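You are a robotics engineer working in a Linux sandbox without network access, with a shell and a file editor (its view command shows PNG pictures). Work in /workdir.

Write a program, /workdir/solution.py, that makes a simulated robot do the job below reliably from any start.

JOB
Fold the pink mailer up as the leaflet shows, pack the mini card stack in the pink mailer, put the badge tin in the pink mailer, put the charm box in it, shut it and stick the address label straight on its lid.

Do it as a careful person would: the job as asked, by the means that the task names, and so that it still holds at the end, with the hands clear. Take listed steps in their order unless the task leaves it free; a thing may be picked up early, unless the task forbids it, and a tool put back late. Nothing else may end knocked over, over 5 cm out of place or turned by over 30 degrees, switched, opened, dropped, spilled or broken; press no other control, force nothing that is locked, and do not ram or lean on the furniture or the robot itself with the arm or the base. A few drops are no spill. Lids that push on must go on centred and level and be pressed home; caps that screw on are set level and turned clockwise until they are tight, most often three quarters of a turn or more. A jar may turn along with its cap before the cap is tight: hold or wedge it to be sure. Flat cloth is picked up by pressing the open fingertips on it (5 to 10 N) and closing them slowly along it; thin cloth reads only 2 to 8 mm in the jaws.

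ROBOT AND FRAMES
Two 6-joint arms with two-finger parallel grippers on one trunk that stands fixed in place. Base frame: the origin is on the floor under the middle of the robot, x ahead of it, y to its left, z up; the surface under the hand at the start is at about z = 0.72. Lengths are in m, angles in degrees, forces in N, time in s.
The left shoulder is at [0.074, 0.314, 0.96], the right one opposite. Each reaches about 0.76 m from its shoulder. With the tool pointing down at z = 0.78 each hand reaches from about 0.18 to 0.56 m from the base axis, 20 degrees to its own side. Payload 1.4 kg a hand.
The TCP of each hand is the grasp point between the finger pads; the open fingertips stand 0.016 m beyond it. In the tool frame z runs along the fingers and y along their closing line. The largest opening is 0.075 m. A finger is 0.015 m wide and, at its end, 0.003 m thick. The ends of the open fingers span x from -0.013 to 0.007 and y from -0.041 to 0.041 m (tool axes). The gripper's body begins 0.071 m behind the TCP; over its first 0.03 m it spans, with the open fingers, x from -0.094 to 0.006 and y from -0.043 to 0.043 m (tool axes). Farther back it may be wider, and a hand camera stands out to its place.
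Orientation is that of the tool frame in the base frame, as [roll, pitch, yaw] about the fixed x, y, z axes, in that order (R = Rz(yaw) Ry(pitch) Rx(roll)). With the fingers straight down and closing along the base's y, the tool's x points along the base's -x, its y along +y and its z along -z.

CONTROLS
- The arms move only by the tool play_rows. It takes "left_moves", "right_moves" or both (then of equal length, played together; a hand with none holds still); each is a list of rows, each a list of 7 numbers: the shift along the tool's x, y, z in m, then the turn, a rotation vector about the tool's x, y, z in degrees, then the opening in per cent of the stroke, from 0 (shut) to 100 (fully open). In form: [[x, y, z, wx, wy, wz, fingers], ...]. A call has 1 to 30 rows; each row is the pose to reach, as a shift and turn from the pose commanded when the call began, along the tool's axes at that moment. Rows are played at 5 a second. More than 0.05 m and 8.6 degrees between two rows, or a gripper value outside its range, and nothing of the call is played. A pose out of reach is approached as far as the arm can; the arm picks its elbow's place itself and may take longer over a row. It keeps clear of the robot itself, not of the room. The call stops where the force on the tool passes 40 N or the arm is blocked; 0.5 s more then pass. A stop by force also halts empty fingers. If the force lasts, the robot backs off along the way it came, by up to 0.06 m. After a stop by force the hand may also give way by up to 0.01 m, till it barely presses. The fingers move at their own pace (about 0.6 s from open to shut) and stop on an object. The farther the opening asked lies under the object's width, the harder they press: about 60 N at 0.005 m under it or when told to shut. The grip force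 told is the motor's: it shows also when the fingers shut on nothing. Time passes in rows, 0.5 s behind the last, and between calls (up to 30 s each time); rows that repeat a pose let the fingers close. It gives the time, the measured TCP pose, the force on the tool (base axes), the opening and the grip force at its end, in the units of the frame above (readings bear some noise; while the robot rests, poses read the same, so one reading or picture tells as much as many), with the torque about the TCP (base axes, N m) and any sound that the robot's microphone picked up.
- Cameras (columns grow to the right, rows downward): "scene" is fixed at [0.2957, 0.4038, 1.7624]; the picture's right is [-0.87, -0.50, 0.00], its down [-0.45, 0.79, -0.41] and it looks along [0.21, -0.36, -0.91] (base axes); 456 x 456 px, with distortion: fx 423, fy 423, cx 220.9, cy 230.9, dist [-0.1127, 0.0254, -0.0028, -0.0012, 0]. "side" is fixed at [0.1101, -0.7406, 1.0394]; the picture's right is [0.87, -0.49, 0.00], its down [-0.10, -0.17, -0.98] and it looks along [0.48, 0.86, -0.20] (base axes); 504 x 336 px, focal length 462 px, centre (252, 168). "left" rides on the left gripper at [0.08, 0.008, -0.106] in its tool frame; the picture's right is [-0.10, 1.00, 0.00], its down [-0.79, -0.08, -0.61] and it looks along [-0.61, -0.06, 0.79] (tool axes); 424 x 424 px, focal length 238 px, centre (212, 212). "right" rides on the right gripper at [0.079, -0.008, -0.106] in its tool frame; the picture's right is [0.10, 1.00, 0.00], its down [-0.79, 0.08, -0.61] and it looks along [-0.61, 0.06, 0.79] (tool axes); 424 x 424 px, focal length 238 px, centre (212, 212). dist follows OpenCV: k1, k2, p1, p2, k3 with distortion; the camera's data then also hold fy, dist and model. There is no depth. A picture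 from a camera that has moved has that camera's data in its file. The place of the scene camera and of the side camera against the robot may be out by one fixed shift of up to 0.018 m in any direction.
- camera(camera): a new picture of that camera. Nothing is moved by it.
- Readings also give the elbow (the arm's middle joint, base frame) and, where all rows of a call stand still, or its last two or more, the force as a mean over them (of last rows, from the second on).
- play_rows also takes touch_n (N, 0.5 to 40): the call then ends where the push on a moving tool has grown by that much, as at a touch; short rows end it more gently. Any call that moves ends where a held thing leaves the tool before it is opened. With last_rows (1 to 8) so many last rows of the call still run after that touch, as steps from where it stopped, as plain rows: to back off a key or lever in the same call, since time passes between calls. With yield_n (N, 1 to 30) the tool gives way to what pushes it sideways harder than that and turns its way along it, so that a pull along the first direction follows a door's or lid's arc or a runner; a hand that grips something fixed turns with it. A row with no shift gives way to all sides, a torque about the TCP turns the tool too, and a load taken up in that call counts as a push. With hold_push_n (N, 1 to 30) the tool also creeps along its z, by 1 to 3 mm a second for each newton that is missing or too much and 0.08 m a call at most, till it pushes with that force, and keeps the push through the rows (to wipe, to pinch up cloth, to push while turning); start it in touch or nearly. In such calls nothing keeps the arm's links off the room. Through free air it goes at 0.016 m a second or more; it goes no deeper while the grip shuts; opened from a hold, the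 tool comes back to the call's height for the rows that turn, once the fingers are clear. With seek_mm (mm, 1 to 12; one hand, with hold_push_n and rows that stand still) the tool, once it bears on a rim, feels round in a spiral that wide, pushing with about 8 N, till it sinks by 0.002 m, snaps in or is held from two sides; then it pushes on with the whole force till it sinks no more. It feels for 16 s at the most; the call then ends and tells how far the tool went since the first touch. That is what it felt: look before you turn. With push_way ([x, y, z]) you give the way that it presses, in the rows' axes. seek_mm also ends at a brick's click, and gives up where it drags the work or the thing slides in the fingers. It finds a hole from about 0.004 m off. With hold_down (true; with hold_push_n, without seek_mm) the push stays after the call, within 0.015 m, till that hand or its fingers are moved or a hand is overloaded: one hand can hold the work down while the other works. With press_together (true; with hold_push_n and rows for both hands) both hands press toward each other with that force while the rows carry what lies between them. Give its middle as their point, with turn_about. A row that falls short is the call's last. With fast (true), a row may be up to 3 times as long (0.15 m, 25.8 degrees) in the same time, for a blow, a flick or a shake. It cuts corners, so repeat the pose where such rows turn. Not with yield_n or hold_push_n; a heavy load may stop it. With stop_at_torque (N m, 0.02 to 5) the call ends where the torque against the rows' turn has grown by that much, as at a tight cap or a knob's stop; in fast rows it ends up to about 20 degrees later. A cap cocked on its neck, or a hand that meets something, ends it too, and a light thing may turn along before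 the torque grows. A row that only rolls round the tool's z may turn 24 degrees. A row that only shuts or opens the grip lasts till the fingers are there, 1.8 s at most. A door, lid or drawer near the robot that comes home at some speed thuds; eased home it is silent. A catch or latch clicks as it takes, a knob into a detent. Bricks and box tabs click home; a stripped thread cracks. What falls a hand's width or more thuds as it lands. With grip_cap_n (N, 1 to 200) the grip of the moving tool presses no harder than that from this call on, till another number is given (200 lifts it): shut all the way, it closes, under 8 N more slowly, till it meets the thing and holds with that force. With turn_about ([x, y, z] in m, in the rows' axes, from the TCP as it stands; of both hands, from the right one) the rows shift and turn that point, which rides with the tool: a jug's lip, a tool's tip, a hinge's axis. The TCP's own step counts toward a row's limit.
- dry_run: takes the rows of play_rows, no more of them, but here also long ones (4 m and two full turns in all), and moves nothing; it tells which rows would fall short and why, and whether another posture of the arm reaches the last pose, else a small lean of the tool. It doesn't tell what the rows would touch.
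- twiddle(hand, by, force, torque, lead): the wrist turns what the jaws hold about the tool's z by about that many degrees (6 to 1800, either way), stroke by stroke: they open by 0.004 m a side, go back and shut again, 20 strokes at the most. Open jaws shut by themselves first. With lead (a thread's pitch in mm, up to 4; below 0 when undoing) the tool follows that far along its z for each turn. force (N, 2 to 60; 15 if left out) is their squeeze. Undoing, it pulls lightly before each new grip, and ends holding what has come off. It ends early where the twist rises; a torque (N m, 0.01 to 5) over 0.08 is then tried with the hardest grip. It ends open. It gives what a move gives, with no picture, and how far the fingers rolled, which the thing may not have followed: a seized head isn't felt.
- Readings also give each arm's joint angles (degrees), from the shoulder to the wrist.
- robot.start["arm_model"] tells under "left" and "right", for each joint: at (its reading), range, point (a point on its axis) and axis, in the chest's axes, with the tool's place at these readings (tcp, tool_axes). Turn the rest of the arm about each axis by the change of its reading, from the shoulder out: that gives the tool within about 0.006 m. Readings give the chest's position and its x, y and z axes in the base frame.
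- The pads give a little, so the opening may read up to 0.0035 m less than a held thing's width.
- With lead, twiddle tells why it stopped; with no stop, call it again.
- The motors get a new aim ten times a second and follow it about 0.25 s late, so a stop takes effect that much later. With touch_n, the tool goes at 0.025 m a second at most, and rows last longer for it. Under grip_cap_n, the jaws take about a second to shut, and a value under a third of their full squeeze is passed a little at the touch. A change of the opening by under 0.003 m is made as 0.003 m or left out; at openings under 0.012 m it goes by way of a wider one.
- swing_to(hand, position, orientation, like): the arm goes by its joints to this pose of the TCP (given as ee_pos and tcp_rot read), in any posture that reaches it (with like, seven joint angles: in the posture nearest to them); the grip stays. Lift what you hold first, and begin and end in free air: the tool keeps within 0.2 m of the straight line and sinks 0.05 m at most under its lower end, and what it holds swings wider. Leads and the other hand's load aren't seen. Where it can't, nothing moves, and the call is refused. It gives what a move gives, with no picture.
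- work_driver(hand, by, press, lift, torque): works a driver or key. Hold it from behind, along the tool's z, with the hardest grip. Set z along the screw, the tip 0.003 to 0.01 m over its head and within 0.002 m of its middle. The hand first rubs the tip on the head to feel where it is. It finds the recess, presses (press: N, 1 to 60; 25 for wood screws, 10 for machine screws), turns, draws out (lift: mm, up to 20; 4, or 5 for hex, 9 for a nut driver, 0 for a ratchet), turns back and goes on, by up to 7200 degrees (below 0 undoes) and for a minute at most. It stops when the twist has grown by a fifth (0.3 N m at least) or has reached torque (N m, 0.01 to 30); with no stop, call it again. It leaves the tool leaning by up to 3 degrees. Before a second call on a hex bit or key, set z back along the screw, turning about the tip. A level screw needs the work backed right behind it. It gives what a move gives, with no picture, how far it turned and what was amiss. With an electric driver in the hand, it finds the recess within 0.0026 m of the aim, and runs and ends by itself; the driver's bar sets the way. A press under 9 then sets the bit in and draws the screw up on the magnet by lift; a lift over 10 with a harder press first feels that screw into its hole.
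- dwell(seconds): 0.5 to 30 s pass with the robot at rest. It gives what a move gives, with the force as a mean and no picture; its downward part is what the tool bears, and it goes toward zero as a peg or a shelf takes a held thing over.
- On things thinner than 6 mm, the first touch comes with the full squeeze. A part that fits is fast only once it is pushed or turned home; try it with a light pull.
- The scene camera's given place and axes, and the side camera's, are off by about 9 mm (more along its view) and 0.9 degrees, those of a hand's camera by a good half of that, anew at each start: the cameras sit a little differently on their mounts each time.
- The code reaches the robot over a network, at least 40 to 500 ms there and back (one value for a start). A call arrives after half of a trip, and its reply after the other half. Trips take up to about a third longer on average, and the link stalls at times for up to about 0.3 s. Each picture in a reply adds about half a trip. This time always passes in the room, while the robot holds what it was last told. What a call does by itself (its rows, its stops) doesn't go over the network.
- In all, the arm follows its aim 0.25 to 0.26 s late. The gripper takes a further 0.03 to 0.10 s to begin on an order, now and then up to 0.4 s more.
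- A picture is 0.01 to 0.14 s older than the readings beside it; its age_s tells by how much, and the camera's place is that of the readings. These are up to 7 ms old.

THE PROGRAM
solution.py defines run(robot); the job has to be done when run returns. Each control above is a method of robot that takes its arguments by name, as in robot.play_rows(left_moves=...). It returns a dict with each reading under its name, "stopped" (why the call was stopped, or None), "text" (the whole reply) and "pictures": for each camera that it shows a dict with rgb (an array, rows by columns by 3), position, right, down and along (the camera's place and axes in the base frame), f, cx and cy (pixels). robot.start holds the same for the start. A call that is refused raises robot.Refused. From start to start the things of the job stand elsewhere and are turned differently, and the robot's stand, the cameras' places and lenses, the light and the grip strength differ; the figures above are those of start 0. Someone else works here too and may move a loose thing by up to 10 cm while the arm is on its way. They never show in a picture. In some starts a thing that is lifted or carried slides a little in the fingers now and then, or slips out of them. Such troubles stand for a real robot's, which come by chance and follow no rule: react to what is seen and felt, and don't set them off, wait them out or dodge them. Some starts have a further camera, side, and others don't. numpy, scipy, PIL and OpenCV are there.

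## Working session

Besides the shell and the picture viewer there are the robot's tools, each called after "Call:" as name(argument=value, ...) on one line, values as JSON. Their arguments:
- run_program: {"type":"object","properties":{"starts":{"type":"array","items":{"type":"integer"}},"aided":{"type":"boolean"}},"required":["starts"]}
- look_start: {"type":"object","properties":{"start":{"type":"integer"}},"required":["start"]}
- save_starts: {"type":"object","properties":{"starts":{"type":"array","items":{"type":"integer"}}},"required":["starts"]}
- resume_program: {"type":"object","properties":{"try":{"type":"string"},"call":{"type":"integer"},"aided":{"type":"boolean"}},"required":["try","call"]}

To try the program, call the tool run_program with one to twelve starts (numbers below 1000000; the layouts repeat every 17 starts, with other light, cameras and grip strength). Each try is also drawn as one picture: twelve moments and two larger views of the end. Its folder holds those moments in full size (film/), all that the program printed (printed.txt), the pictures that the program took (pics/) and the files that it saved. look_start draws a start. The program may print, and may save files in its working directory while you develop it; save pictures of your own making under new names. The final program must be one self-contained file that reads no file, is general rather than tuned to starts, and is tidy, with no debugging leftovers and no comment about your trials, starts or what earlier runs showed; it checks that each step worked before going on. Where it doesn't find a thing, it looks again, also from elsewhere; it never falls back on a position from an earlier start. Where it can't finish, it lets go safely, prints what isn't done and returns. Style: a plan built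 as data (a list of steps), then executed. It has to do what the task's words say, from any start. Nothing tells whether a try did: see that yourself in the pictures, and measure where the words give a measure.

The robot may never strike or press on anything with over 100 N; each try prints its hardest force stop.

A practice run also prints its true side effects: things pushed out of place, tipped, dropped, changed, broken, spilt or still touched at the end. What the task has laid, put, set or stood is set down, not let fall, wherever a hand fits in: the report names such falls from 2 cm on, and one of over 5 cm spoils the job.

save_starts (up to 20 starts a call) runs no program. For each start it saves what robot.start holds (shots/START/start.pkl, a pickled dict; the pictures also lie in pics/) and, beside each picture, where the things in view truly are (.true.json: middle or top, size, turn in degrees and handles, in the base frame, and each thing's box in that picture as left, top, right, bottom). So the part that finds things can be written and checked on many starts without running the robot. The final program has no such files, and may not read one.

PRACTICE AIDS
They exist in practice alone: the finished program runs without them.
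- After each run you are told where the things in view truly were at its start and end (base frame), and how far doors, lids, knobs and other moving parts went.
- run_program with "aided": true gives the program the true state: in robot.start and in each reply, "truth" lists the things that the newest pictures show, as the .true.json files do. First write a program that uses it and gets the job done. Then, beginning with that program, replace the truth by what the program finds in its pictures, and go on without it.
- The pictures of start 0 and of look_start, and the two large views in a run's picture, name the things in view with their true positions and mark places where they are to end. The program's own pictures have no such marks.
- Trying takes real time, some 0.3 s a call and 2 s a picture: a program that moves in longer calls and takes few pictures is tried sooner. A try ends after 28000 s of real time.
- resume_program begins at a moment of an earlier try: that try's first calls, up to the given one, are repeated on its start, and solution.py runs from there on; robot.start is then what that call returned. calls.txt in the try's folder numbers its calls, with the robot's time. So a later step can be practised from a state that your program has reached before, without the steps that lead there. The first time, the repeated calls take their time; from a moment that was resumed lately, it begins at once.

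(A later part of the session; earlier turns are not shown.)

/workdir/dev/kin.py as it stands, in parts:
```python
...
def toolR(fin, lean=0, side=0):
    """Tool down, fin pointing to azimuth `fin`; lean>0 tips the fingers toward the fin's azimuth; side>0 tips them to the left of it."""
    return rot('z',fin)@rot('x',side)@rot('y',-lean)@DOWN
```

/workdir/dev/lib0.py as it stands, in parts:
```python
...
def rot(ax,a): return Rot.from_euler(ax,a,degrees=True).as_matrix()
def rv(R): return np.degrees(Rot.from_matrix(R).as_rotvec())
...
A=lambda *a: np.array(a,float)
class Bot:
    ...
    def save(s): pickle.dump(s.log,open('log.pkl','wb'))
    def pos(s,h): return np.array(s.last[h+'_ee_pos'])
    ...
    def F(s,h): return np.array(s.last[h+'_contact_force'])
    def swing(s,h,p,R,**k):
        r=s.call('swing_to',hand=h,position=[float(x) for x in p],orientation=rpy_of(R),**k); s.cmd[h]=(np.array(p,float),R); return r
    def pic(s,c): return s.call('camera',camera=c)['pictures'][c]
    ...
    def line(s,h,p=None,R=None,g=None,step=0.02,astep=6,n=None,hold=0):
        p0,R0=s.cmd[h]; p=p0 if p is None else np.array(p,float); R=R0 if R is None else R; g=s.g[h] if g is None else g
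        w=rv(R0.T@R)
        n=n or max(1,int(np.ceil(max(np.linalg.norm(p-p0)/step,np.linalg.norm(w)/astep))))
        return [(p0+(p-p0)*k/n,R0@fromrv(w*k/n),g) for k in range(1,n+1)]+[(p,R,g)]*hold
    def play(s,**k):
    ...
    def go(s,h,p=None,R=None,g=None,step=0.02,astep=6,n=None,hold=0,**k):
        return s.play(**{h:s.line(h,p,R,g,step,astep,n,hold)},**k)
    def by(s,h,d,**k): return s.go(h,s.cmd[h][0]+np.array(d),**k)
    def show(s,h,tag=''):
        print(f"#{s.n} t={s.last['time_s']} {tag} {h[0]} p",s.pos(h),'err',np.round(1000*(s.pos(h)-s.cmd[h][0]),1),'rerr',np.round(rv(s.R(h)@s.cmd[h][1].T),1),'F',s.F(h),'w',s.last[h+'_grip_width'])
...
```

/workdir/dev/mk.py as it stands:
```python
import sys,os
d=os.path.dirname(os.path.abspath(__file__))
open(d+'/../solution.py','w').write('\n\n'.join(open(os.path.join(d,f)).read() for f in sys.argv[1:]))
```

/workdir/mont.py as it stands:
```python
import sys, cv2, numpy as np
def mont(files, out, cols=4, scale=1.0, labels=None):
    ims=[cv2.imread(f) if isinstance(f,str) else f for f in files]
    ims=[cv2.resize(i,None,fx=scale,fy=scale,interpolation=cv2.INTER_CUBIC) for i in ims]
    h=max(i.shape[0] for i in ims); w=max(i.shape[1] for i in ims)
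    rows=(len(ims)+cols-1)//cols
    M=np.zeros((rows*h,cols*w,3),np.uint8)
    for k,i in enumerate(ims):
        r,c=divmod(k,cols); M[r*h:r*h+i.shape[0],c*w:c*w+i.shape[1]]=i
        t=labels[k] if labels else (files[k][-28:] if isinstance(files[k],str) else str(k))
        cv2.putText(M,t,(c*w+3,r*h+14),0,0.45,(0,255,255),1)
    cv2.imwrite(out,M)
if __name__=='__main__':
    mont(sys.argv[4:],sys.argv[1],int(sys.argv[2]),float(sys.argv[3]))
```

```bash
cd /workdir/dev && cat > e2.py <<'E'
def run(robot):
    b=Bot(robot); h='right'; t0=time.time()
    for fin,g in ((-29,100),(61,100),(61,0),(-119,100)):
        b.swing(h,A(0.30,-0.40,0.90),toolR(fin)); b.go(h,g=g,hold=2); b.pic('side'); b.show(h)
    b.go(h,g=0,hold=2)
    b.swing(h,A(0.30,-0.2,0.90),toolR(0))
    # camera looking straight down on parts of the blank
    for x,y,z in ((0.40,-0.10,0.86),(0.36,0.0,0.86),(0.52,-0.08,0.86),(0.50,0.0,0.96),(0.45,-0.17,0.82)):
        R=toolR(0,-15)
        cam=R@A(0.079,-0.008,-0.106)
        try:
            b.swing(h,A(x-0.0,y,z+0.03)-cam,R); b.go(h,g=100,hold=2); b.pic(h); b.show(h)
        except robot.Refused as e: print(e)
    for x,y,z,fin,ln in ((0.56,-0.05,0.80,30,25),(0.62,-0.05,0.82,30,35)):
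        try:
            b.swing(h,A(x,y,z),toolR(fin,ln)); b.pic(h); b.show(h)
        except robot.Refused as e: print(e)
    b.go(h,g=0,hold=3); b.pic(h)
    print('real',time.time()-t0)
    b.save()
E
python3 mk.py lib0.py kin.py e2.py
```

```text
(no output)
```

Call:
run_program(starts=[0], aided=true)

```text
start 0: the program ran to its end; ended at 25 s after 27 calls; force stops 0; side effects: none; picture: runs/004_start0/film.png
truly, at the start (base frame, m): pink mailer middle [0.454, 0.009, 0.721], turned -91.0 degrees; mini card stack middle [0.682, 0.254, 0.734], turned -122.0 degrees; pink mailer inside top [0.458, 0.009, 0.723], turned -91.0 degrees; badge tin middle [0.597, 0.292, 0.734], turned -136.0 degrees; charm box middle [0.543, 0.369, 0.734], turned -131.0 degrees; address label middle [0.491, -0.324, 0.795], turned -122.0 degrees; pink mailer right front ear middle [0.372, -0.098, 0.721], turned to -0.0 degrees (shut 90.0, open 0.0); pink mailer front wall middle [0.372, 0.01, 0.721], turned to 0.0 degrees (shut 90.0, open 0.0); pink mailer right outer wall middle [0.453, -0.111, 0.721], turned to -0.0 degrees (shut 90.0, open 0.0); pink mailer left front ear middle [0.374, 0.117, 0.721], turned to -0.0 degrees (shut 90.0, open 0.0); pink mailer right wall top middle [0.453, -0.146, 0.721], turned to -0.0 degrees (shut 90.0, open 0.0); pink mailer right inner wall middle [0.453, -0.18, 0.721], turned to -0.0 degrees (shut 90.0, open 0.0); pink mailer left outer wall middle [0.455, 0.129, 0.721], turned to -0.0 degrees (shut 90.0, open 0.0); pink mailer right back ear middle [0.535, -0.099, 0.721], turned to 0.0 degrees (shut 90.0, open 0.0); pink mailer back wall middle [0.538, 0.008, 0.721], turned to -0.0 degrees (shut 90.0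, open 0.0); pink mailer left wall top middle [0.456, 0.164, 0.721], turned to -0.0 degrees (shut 90.0, open 0.0)
truly, at the end (base frame, m): pink mailer middle [0.454, 0.009, 0.721], turned -91.0 degrees; mini card stack middle [0.682, 0.254, 0.734], turned -122.0 degrees; pink mailer inside top [0.458, 0.009, 0.723], turned -91.0 degrees; badge tin middle [0.597, 0.292, 0.734], turned -136.0 degrees; charm box middle [0.543, 0.369, 0.734], turned -131.0 degrees; address label middle [0.491, -0.324, 0.795], turned -122.0 degrees; pink mailer right lid wing middle [0.618, -0.093, 0.721], turned to 0.0 degrees (shut 90.0, open 0.0); pink mailer lid middle [0.619, 0.007, 0.721], turned to -0.0 degrees (shut 90.0, open 0.0); pink mailer back wall middle [0.538, 0.008, 0.721], turned to -0.0 degrees (shut 90.0, open 0.0); pink mailer right back ear middle [0.535, -0.099, 0.721], turned to 0.0 degrees (shut 90.0, open 0.0); pink mailer tuck flap middle [0.696, 0.007, 0.721], turned to -0.0 degrees (shut 90.0, open 0.0); pink mailer left lid wing middle [0.62, 0.107, 0.721], turned to 0.0 degrees (shut 90.0, open 0.0); pink mailer right outer wall middle [0.453, -0.111, 0.721], turned to -0.0 degrees (shut 90.0, open 0.0); pink mailer left back ear middle [0.537, 0.116, 0.721], turned to 0.0 degrees (shut 90.0, open 0.0); pink mailer right wall top middle [0.453, -0.146, 0.721], turned to -0.0 degrees (shut 90.0, open 0.0); pink mailer right inner wall middle [0.453, -0.18, 0.721], turned to -0.0 degrees (shut 90.0, open 0.0)
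truly, parts that move: pink mailer right front ear turns from 90 (shut) to 0 (open) degrees: -0 at the start, -0 to -0 on the way, -0 at the end; pink mailer front wall turns from 90 (shut) to 0 (open) degrees: 0 at the start, 0 to 0 on the way, 0 at the end; pink mailer right outer wall turns from 90 (shut) to 0 (open) degrees: -0 at the start, -0 to -0 on the way, -0 at the end; pink mailer left front ear turns from 90 (shut) to 0 (open) degrees: -0 at the start, -0 to -0 on the way, -0 at the end; pink mailer right wall top turns from 90 (shut) to 0 (open) degrees: -0 at the start, -0 to -0 on the way, -0 at the end; pink mailer right inner wall turns from 90 (shut) to 0 (open) degrees: -0 at the start, -0 to -0 on the way, -0 at the end; pink mailer left outer wall turns from 90 (shut) to 0 (open) degrees: -0 at the start, -0 to -0 on the way, -0 at the end; pink mailer right back ear turns from 90 (shut) to 0 (open) degrees: 0 at the start, 0 to 0 on the way, 0 at the end
#3 t=2.9  r p [ 0.3009 -0.4008  0.8997] err [ 0.9 -0.8 -0.3] rerr [-0.3  0.4 -0.1] F [2.1 0.  0.6] w 0.0749
#6 t=5.8  r p [ 0.2992 -0.402   0.9004] err [-0.8 -2.   0.4] rerr [-0.4  0.3 -0.5] F [ 2.  -0.5 -0.4] w 0.0749
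#9 t=8.7  r p [ 0.2991 -0.4019  0.9004] err [-0.9 -1.9  0.4] rerr [-0.3  0.4 -0.5] F [ 0.6 -0.5  0.2] w 0.0
#12 t=12.5  r p [ 0.3011 -0.3996  0.8998] err [ 1.1  0.4 -0.2] rerr [-0.1  0.3  0.3] F [1.4 0.9 1. ] w 0.0749
#17 t=19.5  r p [ 0.4457 -0.0961  0.7602] err [-3.2 -4.1 -7. ] rerr [-0.6  0.8  0.2] F [ 3.7  1.4 -1.6] w 0.0749
it found no way there; nothing moved
it found no way there; nothing moved
it found no way there; nothing moved
it found no way there; nothing moved
#19 t=21.7  r p [ 0.5628 -0.0498  0.8005] err [2.8 0.2 0.5] rerr [ 0.4 -0.2 -0.5] F [3.  1.  0.9] w 0.0749
#21 t=23.0  r p [ 0.616  -0.0485  0.8235] err [-4.   1.5  3.5] rerr [-0.1  0.5 -0.1] F [-1.2 -1.6  0.8] w 0.0749
real 58.770835161209106
```

```bash
cd /workdir; ls runs/004_start0/pics/*.png; python3 - <<'E'
import cv2,glob,numpy as np
from mont import mont
fs=sorted(glob.glob('runs/004_start0/pics/0*_side.png'))[1:]
ims=[(255*(cv2.imread(f)[60:336,100:400]/255.)**0.5).astype(np.uint8) for f in fs]
mont(ims,'v/a.png',2,2.8)
fs=sorted(glob.glob('runs/004_start0/pics/0*_right.png'))[1:]
mont(fs,'v/b.png',2,1.8)
E
```

```text
runs/004_start0/pics/000_left.png
runs/004_start0/pics/000_right.png
runs/004_start0/pics/000_scene.png
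runs/004_start0/pics/000_side.png
runs/004_start0/pics/003_side.png
runs/004_start0/pics/007_side.png
runs/004_start0/pics/010_side.png
runs/004_start0/pics/014_side.png
runs/004_start0/pics/020_right.png
runs/004_start0/pics/026_right.png
runs/004_start0/pics/029_right.png
runs/004_start0/pics/031_right.png
```

View /workdir/v/a.png

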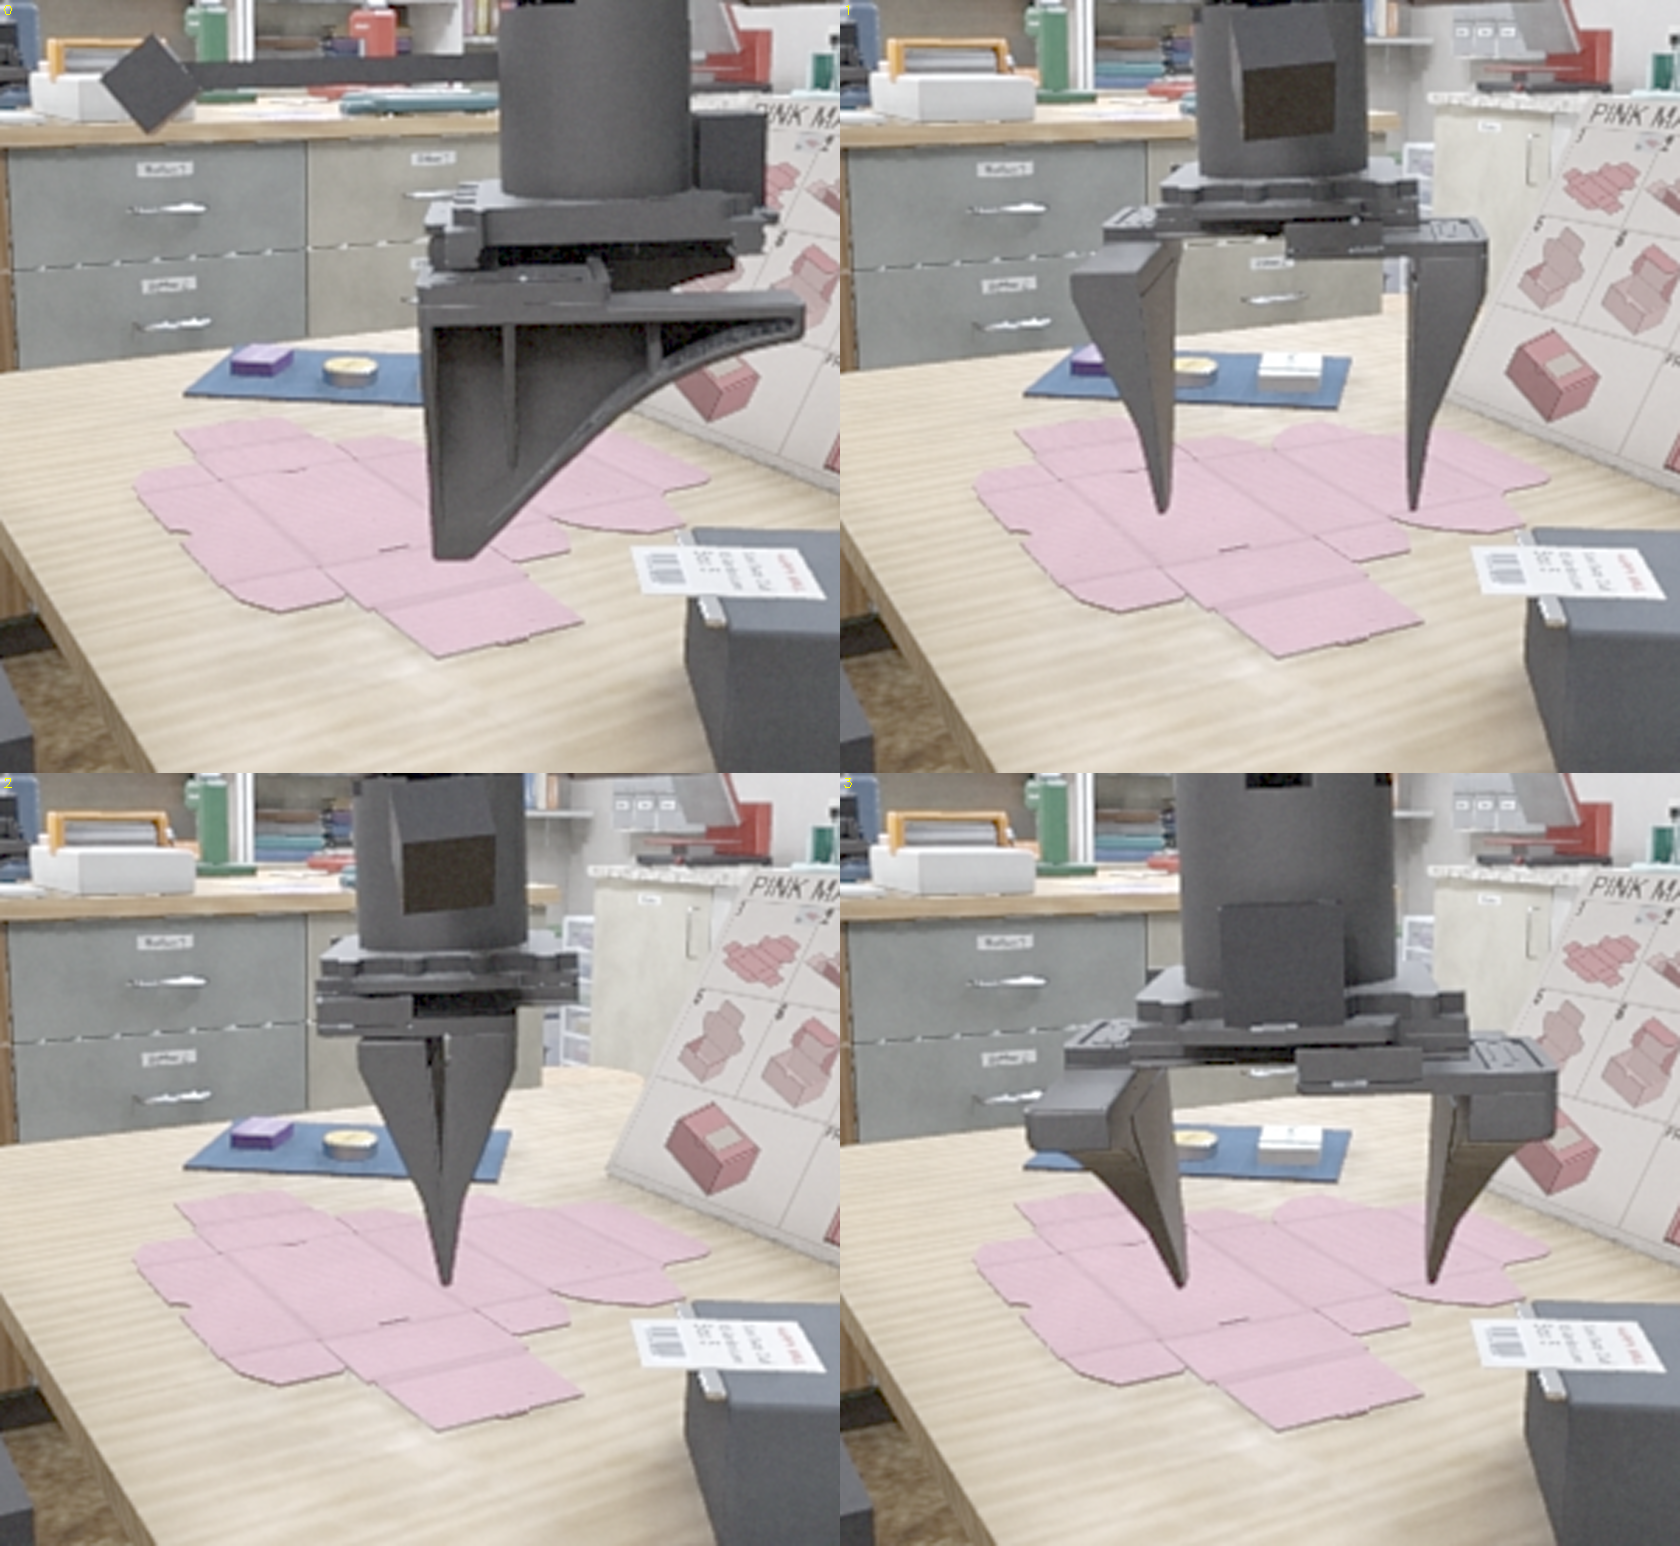

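View /workdir/v/b.png

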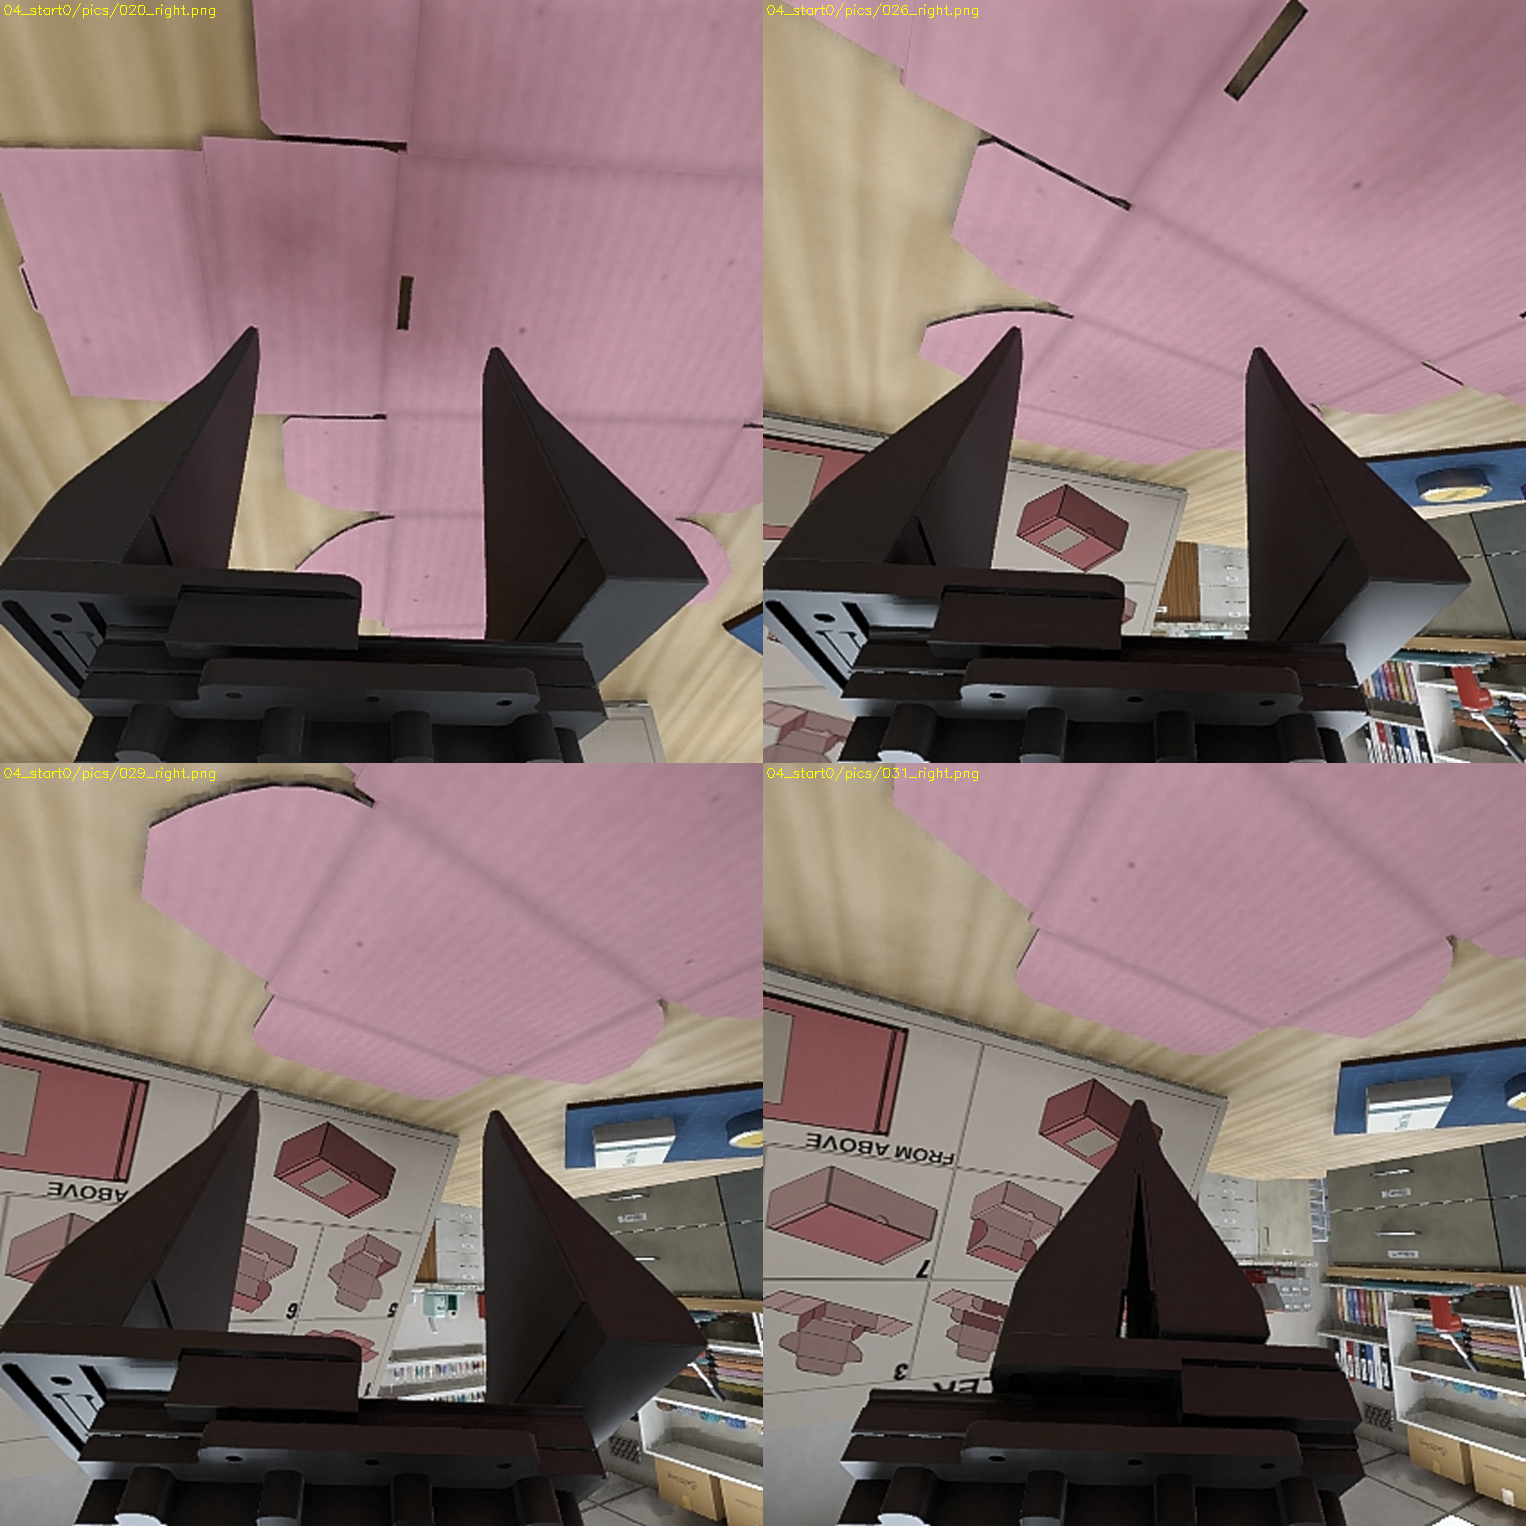

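```bash
cd /workdir/dev && cat > lib1.py <<'E'
TIP=A(0.001,0,0.016)
class M:
    def __init__(s,b):
        m=b.truth['pink mailer']; s.o=A(m['centre'][0],m['centre'][1],0.72); s.az=m['yaw']+90; s.Rz=rot('z',s.az)
    def p(s,x,y,z): return s.o+s.Rz@A(x,y,z)
    def v(s,x,y,z): return s.Rz@A(x,y,z)
    def loc(s,p): return s.Rz.T@(p-s.o)
    def R(s,fin,lean=0,side=0): return toolR(s.az+fin,lean,side)
def tip(b,h): return b.pos(h)+b.R(h)@TIP
def at(p,R): return p-R@TIP
def sh(b,m,h,tag=''):
    c=b.cmd[h][0]+b.cmd[h][1]@TIP
    print(f"#{b.n} {tag} {h[0]} tip",np.round(1000*m.loc(tip(b,h)),1),'cmd',np.round(1000*m.loc(c),1),'rerr',np.round(m.Rz.T@rv(b.R(h)@b.cmd[h][1].T),1),'F',np.round(m.Rz.T@b.F(h),1),'w',b.last[h+'_grip_width'],
          {''.join(w[0] for w in t['name'].split()[2:]):t['now'] for t in b.last.get('truth',[]) if 'now' in t and abs(t['now'])>0.9}, [(t['centre'],t['yaw'],t['tilt']) for t in b.last.get('truth',[]) if t['name']=='pink mailer'], b.last.get('sound') or '')
E
cat > e3.py <<'E'
def run(robot):
    b=Bot(robot); t0=time.time(); m=M(b); L,Rt='left','right'
    RL=m.R(-10); RR=m.R(0,0,30)
    b.swing(L,at(m.p(0,0.05,0.08),RL),RL)
    b.swing(Rt,at(m.p(0.03,-0.24,0.08),RR),RR)
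    b.play(left=b.line(L,at(m.p(0,0.05,-0.018),RL),g=0,step=0.015,hold=1),right=b.line(Rt,at(m.p(0.03,-0.24,-0.008),RR),g=0,step=0.015,hold=1))
    sh(b,m,L);sh(b,m,Rt)
    for i in range(6):
        b.by(Rt,m.v(0,0.006,0),n=2); sh(b,m,Rt,'in')
    b.pic('side'); b.pic(Rt)
    for i in range(6):
        b.by(Rt,m.v(0,0.001,0.005),n=2); sh(b,m,Rt,'up')
    b.pic('side'); b.pic(Rt)
    for i in range(3):
        b.by(Rt,m.v(0,0.01,0.005),n=2); sh(b,m,Rt,'on')
    b.pic('side'); sh(b,m,Rt)
    print(b.last['text']); print('real',time.time()-t0)
    b.save()
E
python3 mk.py lib0.py kin.py lib1.py e3.py
```

```text
(no output)
```

Call:
run_program(starts=[6], aided=true)

```text
start 6: the program ran to its end; ended at 27 s after 23 calls; force stops 0; side effects: swap box is still touched; picture: runs/005_start6/film.png
truly, at the start (base frame, m): pink mailer middle [0.379, 0.035, 0.721], turned -98.0 degrees; mini card stack middle [0.535, 0.41, 0.734], turned 20.0 degrees; pink mailer inside top [0.383, 0.034, 0.723], turned -98.0 degrees; badge tin middle [0.579, 0.329, 0.734], turned 6.0 degrees; charm box middle [0.576, 0.234, 0.734], turned 11.0 degrees; address label middle [0.458, -0.385, 0.795], turned -66.0 degrees; pink mailer right front ear middle [0.284, -0.061, 0.721], turned to -0.0 degrees (shut 90.0, open 0.0); pink mailer front wall middle [0.297, 0.046, 0.721], turned to 0.0 degrees (shut 90.0, open 0.0); pink mailer right outer wall middle [0.363, -0.084, 0.721], turned to -0.0 degrees (shut 90.0, open 0.0); pink mailer right wall top middle [0.358, -0.118, 0.721], turned to -0.0 degrees (shut 90.0, open 0.0); pink mailer right inner wall middle [0.354, -0.152, 0.721], turned to -0.0 degrees (shut 90.0, open 0.0); pink mailer right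 back ear middle [0.445, -0.082, 0.721], turned to 0.0 degrees (shut 90.0, open 0.0); pink mailer back wall middle [0.461, 0.024, 0.721], turned to -0.0 degrees (shut 90.0, open 0.0); pink mailer left front ear middle [0.312, 0.152, 0.721], turned to -0.0 degrees (shut 90.0, open 0.0); pink mailer left outer wall middle [0.395, 0.154, 0.721], turned to -0.0 degrees (shut 90.0, open 0.0); pink mailer right lid wing middle [0.528, -0.086, 0.721], turned to 0.0 degrees (shut 90.0, open 0.0)
truly, at the end (base frame, m): pink mailer middle [0.379, 0.036, 0.721], turned -97.0 degrees; mini card stack middle [0.535, 0.41, 0.734], turned 20.0 degrees; pink mailer inside top [0.383, 0.035, 0.723], turned -97.0 degrees; badge tin middle [0.579, 0.329, 0.734], turned 6.0 degrees; charm box middle [0.576, 0.234, 0.734], turned 11.0 degrees; address label middle [0.458, -0.385, 0.795], turned -66.0 degrees; pink mailer right inner wall middle [0.354, -0.152, 0.722], turned to -0.0 degrees (shut 90.0, open 0.0); pink mailer right wall top middle [0.359, -0.118, 0.722], turned to -0.0 degrees (shut 90.0, open 0.0); pink mailer left outer wall middle [0.395, 0.155, 0.722], turned to 0.0 degrees (shut 90.0, open 0.0); pink mailer right outer wall middle [0.363, -0.083, 0.722], turned to 0.0 degrees (shut 90.0, open 0.0); pink mailer left back ear middle [0.474, 0.132, 0.722], turned to 0.0 degrees (shut 90.0, open 0.0); pink mailer back wall middle [0.462, 0.025, 0.721], turned to 0.0 degrees (shut 90.0, open 0.0); pink mailer left wall top middle [0.399, 0.189, 0.722], turned to -0.0 degrees (shut 90.0, open 0.0); pink mailer left front ear middle [0.312, 0.153, 0.722], turned to 0.0 degrees (shut 90.0, open 0.0); pink mailer right back ear middle [0.446, -0.082, 0.722], turned to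 0.0 degrees (shut 90.0, open 0.0); pink mailer front wall middle [0.297, 0.046, 0.722], turned to 0.0 degrees (shut 90.0, open 0.0)
truly, parts that move: pink mailer right front ear turns from 90 (shut) to 0 (open) degrees: -0 at the start, -0 to -0 on the way, -0 at the end; pink mailer front wall turns from 90 (shut) to 0 (open) degrees: 0 at the start, 0 to 0 on the way, 0 at the end; pink mailer right outer wall turns from 90 (shut) to 0 (open) degrees: -0 at the start, -0 to -0 on the way, 0 at the end; pink mailer right wall top turns from 90 (shut) to 0 (open) degrees: -0 at the start, -0 to -0 on the way, -0 at the end; pink mailer right inner wall turns from 90 (shut) to 0 (open) degrees: -0 at the start, -0 to -0 on the way, -0 at the end; pink mailer right back ear turns from 90 (shut) to 0 (open) degrees: 0 at the start, 0 to 0 on the way, 0 at the end; pink mailer back wall turns from 90 (shut) to 0 (open) degrees: -0 at the start, -0 to 0.1 on the way, 0 at the end; pink mailer left front ear turns from 90 (shut) to 0 (open) degrees: -0 at the start, -0 to -0 on the way, 0 at the end
1.1 -0.2 -1.1] F [-0.  -6.2  7.3] w 0.0 {} [([0.379, 0.035, 0.721], -98.0, 0)] 
#9 in r tip [  33.7 -216.6   -1.6] cmd [  30. -204.   -8.] rerr [-1.3 -0.3 -0.8] F [-1.1 -6.9  6.4] w 0.0 {} [([0.379, 0.035, 0.721], -98.0, 0)] 
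#12 up r tip [  33.8 -216.4   -1.3] cmd [  30. -203.   -3.] rerr [-1.4 -0.3 -0.9] F [ 0.  -5.3  3.4] w 0.0 {} [([0.379, 0.035, 0.721], -98.0, 0)] 
#13 up r tip [  33.8 -216.6   -0.9] cmd [  30. -202.    2.] rerr [-1.7 -0.2 -0.9] F [-0.4 -6.7  2.7] w 0.0 {} [([0.379, 0.035, 0.721], -98.0, 0)] 
#14 up r tip [  33.8 -216.3   -0.4] cmd [  30. -201.    7.] rerr [-2.4 -0.4 -0.7] F [ 1.7 -6.6 -1.1] w 0.0 {} [([0.379, 0.035, 0.721], -98.0, 0)] 
#15 up r tip [  28.2 -214.8    1.9] cmd [  30. -200.   12.] rerr [-2.9  0.7 -0.4] F [ 1.2 -3.4 -1.3] w 0.0 {} [([0.379, 0.036, 0.721], -97.0, 0)] 
#16 up r tip [  26.8 -202.9   10.1] cmd [  30. -199.   17.] rerr [-1.1  0.7  0.1] F [-0.1 -0.2 -2. ] w 0.0 {} [([0.379, 0.036, 0.721], -97.0, 0)] 
#17 up r tip [  29.  -201.4   15.9] cmd [  30. -198.   22.] rerr [-0.8  0.2  0. ] F [ 0.4 -0.5 -1.7] w 0.0 {} [([0.379, 0.036, 0.721], -97.0, 0)] 
#20 on r tip [  25.9 -191.3   19.9] cmd [  30. -188.   27.] rerr [-0.7  0.7  0. ] F [ 0.3 -1.  -0.8] w 0.0 {} [([0.379, 0.036, 0.721], -97.0, 0)] 
#21 on r tip [  27.2 -181.4   24.9] cmd [  30. -178.   32.] rerr [-0.5  0.6  0.1] F [ 0.7 -0.6 -2.2] w 0.0 {} [([0.379, 0.036, 0.721], -97.0, 0)] 
#22 on r tip [  27.  -170.7   30.4] cmd [  30. -168.   37.] rerr [-0.3  0.7  0.1] F [-0.2 -0.8 -1.5] w 0.0 {} [([0.379, 0.036, 0.721], -97.0, 0)] 
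#23  r tip [  27.  -170.7   30.4] cmd [  30. -168.   37.] rerr [-0.3  0.7  0.1] F [-0.2 -0.8 -1.5] w 0.0 {} [([0.379, 0.036, 0.721], -97.0, 0)] 
time_s: 26.2
left_ee_pos: [0.3896, 0.0809, 0.7378]
left_tcp_rot: [-179.4, 0.7, 161.9]
left_contact_force: [-2.2, 0.1, 9.1]
left_wrist_torque: [0.01, -0.08, -0.01]
left_grip_width: 0.0
left_finger_force: 41.9
left_joint angles: [31.9, 51.9, 0.0, 86.7, 40.6, 89.6, 13.8]
left_elbow: [0.253, 0.18, 1.1228]
right_ee_pos: [0.3821, -0.1458, 0.7643]
right_tcp_rot: [150.3, -0.7, 172.1]
right_contact_force: [-0.3, -0.8, -1.5]
right_wrist_torque: [0.02, -0.05, 0.03]
right_grip_width: 0.0
right_finger_force: 41.9
right_joint angles: [10.6, 37.7, 0.0, 114.2, 18.5, 61.7, 21.1]
right_elbow: [0.238, -0.2671, 1.169]
right joints allow a turn about the tool's z of: [100.0, -140.0]
chest position: [-0.0002, -0.0001, 0.96]
chest axes: [[1.0, 0.0, 0.0001], [0.0, 1.0, 0.0], [-0.0001, 0.0, 1.0]]
real 84.73091721534729
```

```bash
cd /workdir; head -12 runs/005_start6/printed.txt|cut -c1-170; python3 mont.py v/a.png 2 1.6 $(ls runs/005_start6/pics/0*.png | grep -v 000_ | head -4)
```

```text
#3  l tip [ 3.3 46.4  1.8] cmd [ -0.  50. -18.] rerr [-0.6 -0.7 -0.2] F [-2.7 -0.4  8.6] w 0.0 {} [([0.379, 0.035, 0.721], -98.0, 0)] 
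#3  r tip [  32.  -239.    -1.9] cmd [  30. -240.   -8.] rerr [-0.1 -0.3 -0.3] F [-1.8 -0.4  4.1] w 0.0 {} [([0.379, 0.035, 0.721], -98.0, 0)] 
#4 in r tip [  32.1 -236.8   -1.9] cmd [  30. -234.   -8.] rerr [-0.1 -0.2 -0.4] F [-2.2 -1.5  2.3] w 0.0 {} [([0.379, 0.035, 0.721], -98.0, 0)] 
#5 in r tip [  32.3 -235.5   -2.1] cmd [  30. -228.   -8.] rerr [-0.2  0.1 -1. ] F [-1.8 -5.7  6.8] w 0.0 {} [([0.379, 0.035, 0.721], -98.0, 0)] 
#6 in r tip [  32.5 -230.    -1.8] cmd [  30. -222.   -8.] rerr [-0.6 -0.1 -0.7] F [-2.1 -3.6  4.2] w 0.0 {} [([0.379, 0.035, 0.721], -98.0, 0)] 
#7 in r tip [  32.8 -228.4   -1.7] cmd [  30. -216.   -8.] rerr [-0.8  0.1 -1.2] F [ 0.8 -8.2  7.3] w 0.0 {} [([0.379, 0.035, 0.721], -98.0, 0)] 
#8 in r tip [  34.1 -222.8   -1.8] cmd [  30. -210.   -8.] rerr [-1.1 -0.2 -1.1] F [-0.  -6.2  7.3] w 0.0 {} [([0.379, 0.035, 0.721], -98.0, 0)] 
#9 in r tip [  33.7 -216.6   -1.6] cmd [  30. -204.   -8.] rerr [-1.3 -0.3 -0.8] F [-1.1 -6.9  6.4] w 0.0 {} [([0.379, 0.035, 0.721], -98.0, 0)] 
#12 up r tip [  33.8 -216.4   -1.3] cmd [  30. -203.   -3.] rerr [-1.4 -0.3 -0.9] F [ 0.  -5.3  3.4] w 0.0 {} [([0.379, 0.035, 0.721], -98.0, 0)] 
#13 up r tip [  33.8 -216.6   -0.9] cmd [  30. -202.    2.] rerr [-1.7 -0.2 -0.9] F [-0.4 -6.7  2.7] w 0.0 {} [([0.379, 0.035, 0.721], -98.0, 0)] 
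#14 up r tip [  33.8 -216.3   -0.4] cmd [  30. -201.    7.] rerr [-2.4 -0.4 -0.7] F [ 1.7 -6.6 -1.1] w 0.0 {} [([0.379, 0.035, 0.721], -98.0, 0)] 
#15 up r tip [  28.2 -214.8    1.9] cmd [  30. -200.   12.] rerr [-2.9  0.7 -0.4] F [ 1.2 -3.4 -1.3] w 0.0 {} [([0.379, 0.036, 0.721], -97.0, 0)] 
```

View /workdir/v/a.png

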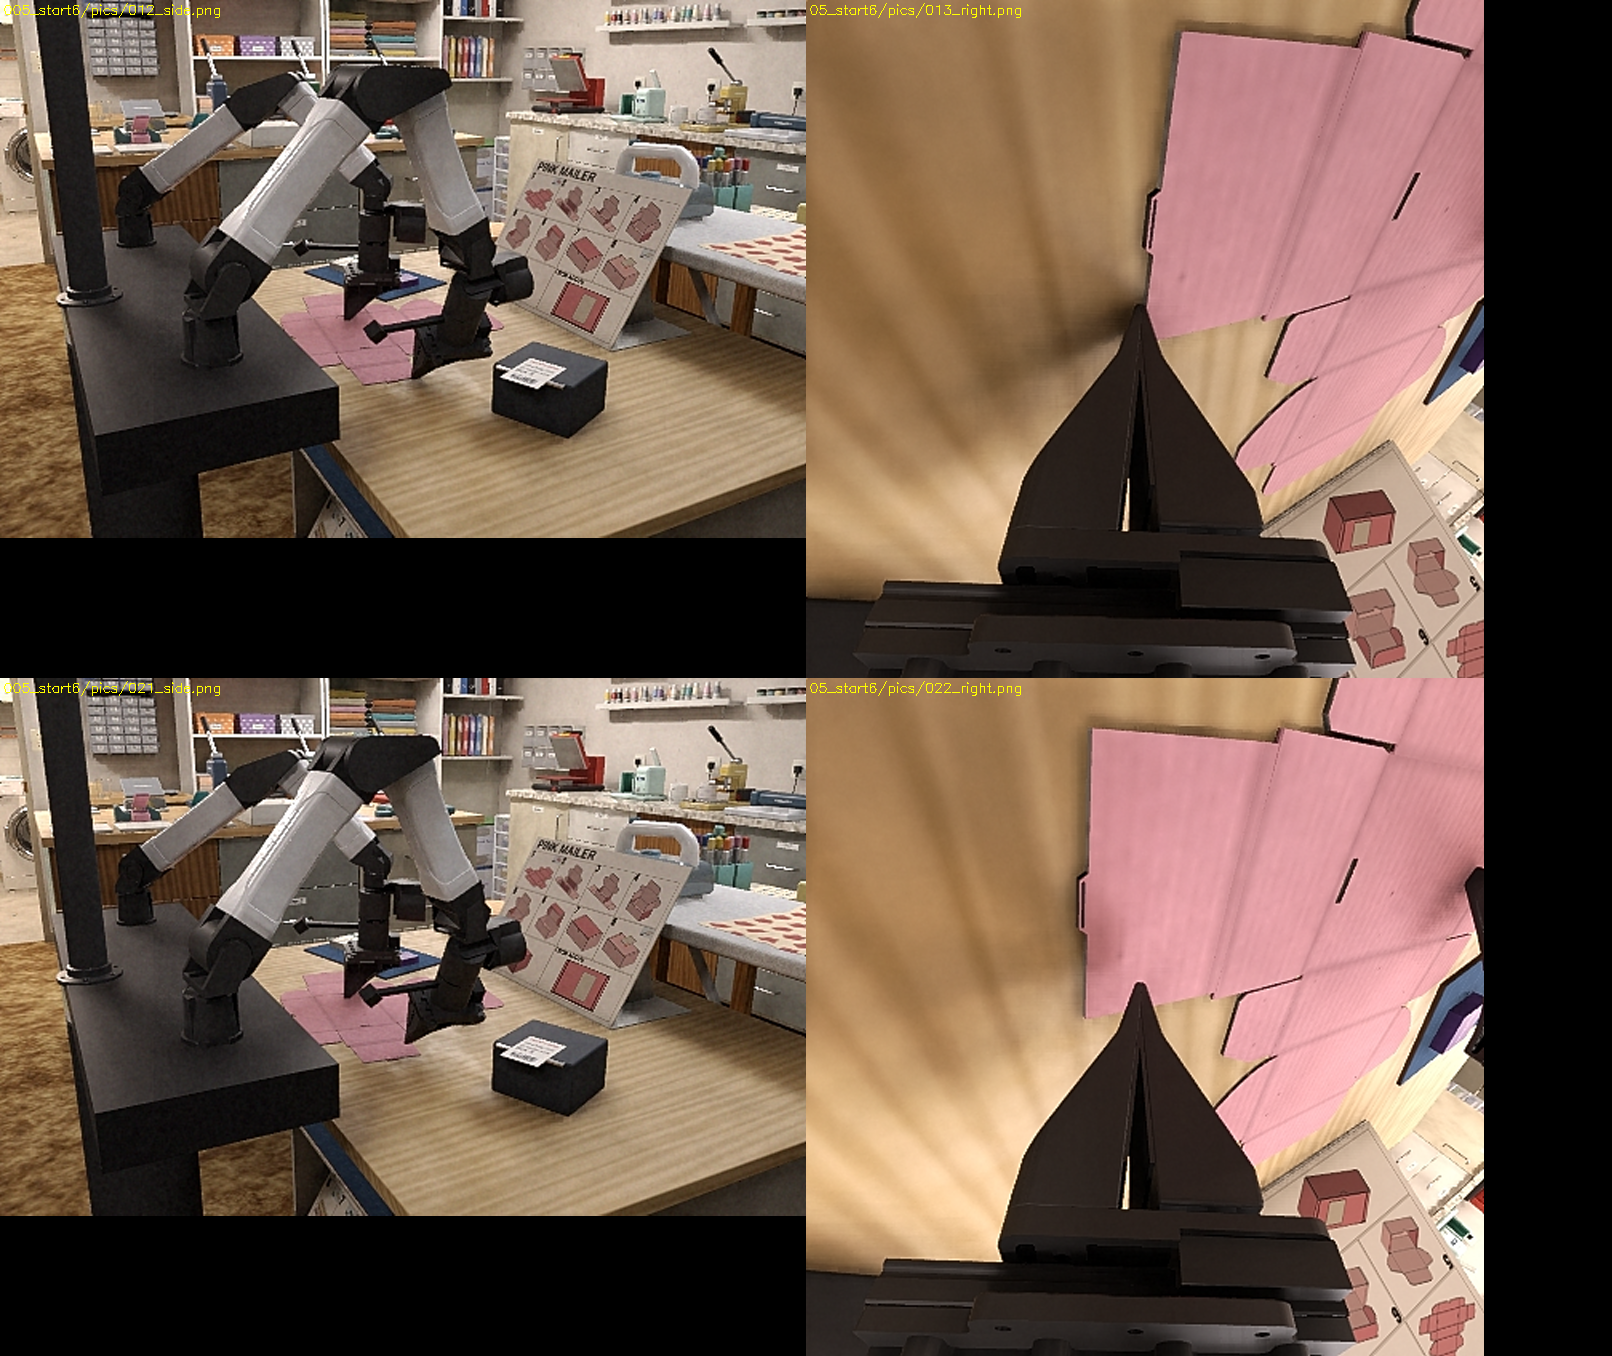

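```bash
cd /workdir/dev && cat > e4.py <<'E'
def run(robot):
    b=Bot(robot); t0=time.time(); m=M(b); L,Rt='left','right'
    RL=m.R(-10)
    b.swing(L,at(m.p(-0.02,0.05,0.08),RL),RL)
    b.go(L,at(m.p(-0.02,0.05,-0.035),RL),g=0,step=0.015,hold=1); sh(b,m,L)
    first=True
    for name,R,g,off in (('inner10',m.R(0,0,10),100,A(0.001,-0.0375,0.016)),('inner0',m.R(0,0,3),40,A(0.001,-0.015,0.016)),('inner25',m.R(0,0,25),100,A(0.001,-0.0375,0.016)),('closed0',m.R(0,0,0),0,TIP),('xface',m.R(-85,3,0),0,A(0.007,0,0.016))):
        print(name)
        P=lambda y,z: m.p(-0.03,y,z)-R@off
        if first or name=='xface': b.swing(Rt,P(-0.228,0.05),R)
        else: b.go(Rt,P(-0.228,0.04),R,g=g)
        first=False
        b.go(Rt,P(-0.228,-0.007),R,g=g,step=0.012,hold=1); sh(b,m,Rt,'down')
        b.go(Rt,P(-0.203,-0.005),step=0.005); sh(b,m,Rt,'in')
        for z in (0.004,0.009,0.014,0.025):
            b.go(Rt,P(-0.203,z),step=0.003); sh(b,m,Rt,'up')
        b.go(Rt,P(-0.24,0.03)); sh(b,m,Rt,'out')
    print('real',time.time()-t0)
    b.save()
E
python3 mk.py lib0.py kin.py lib1.py e4.py
```

```text
(no output)
```

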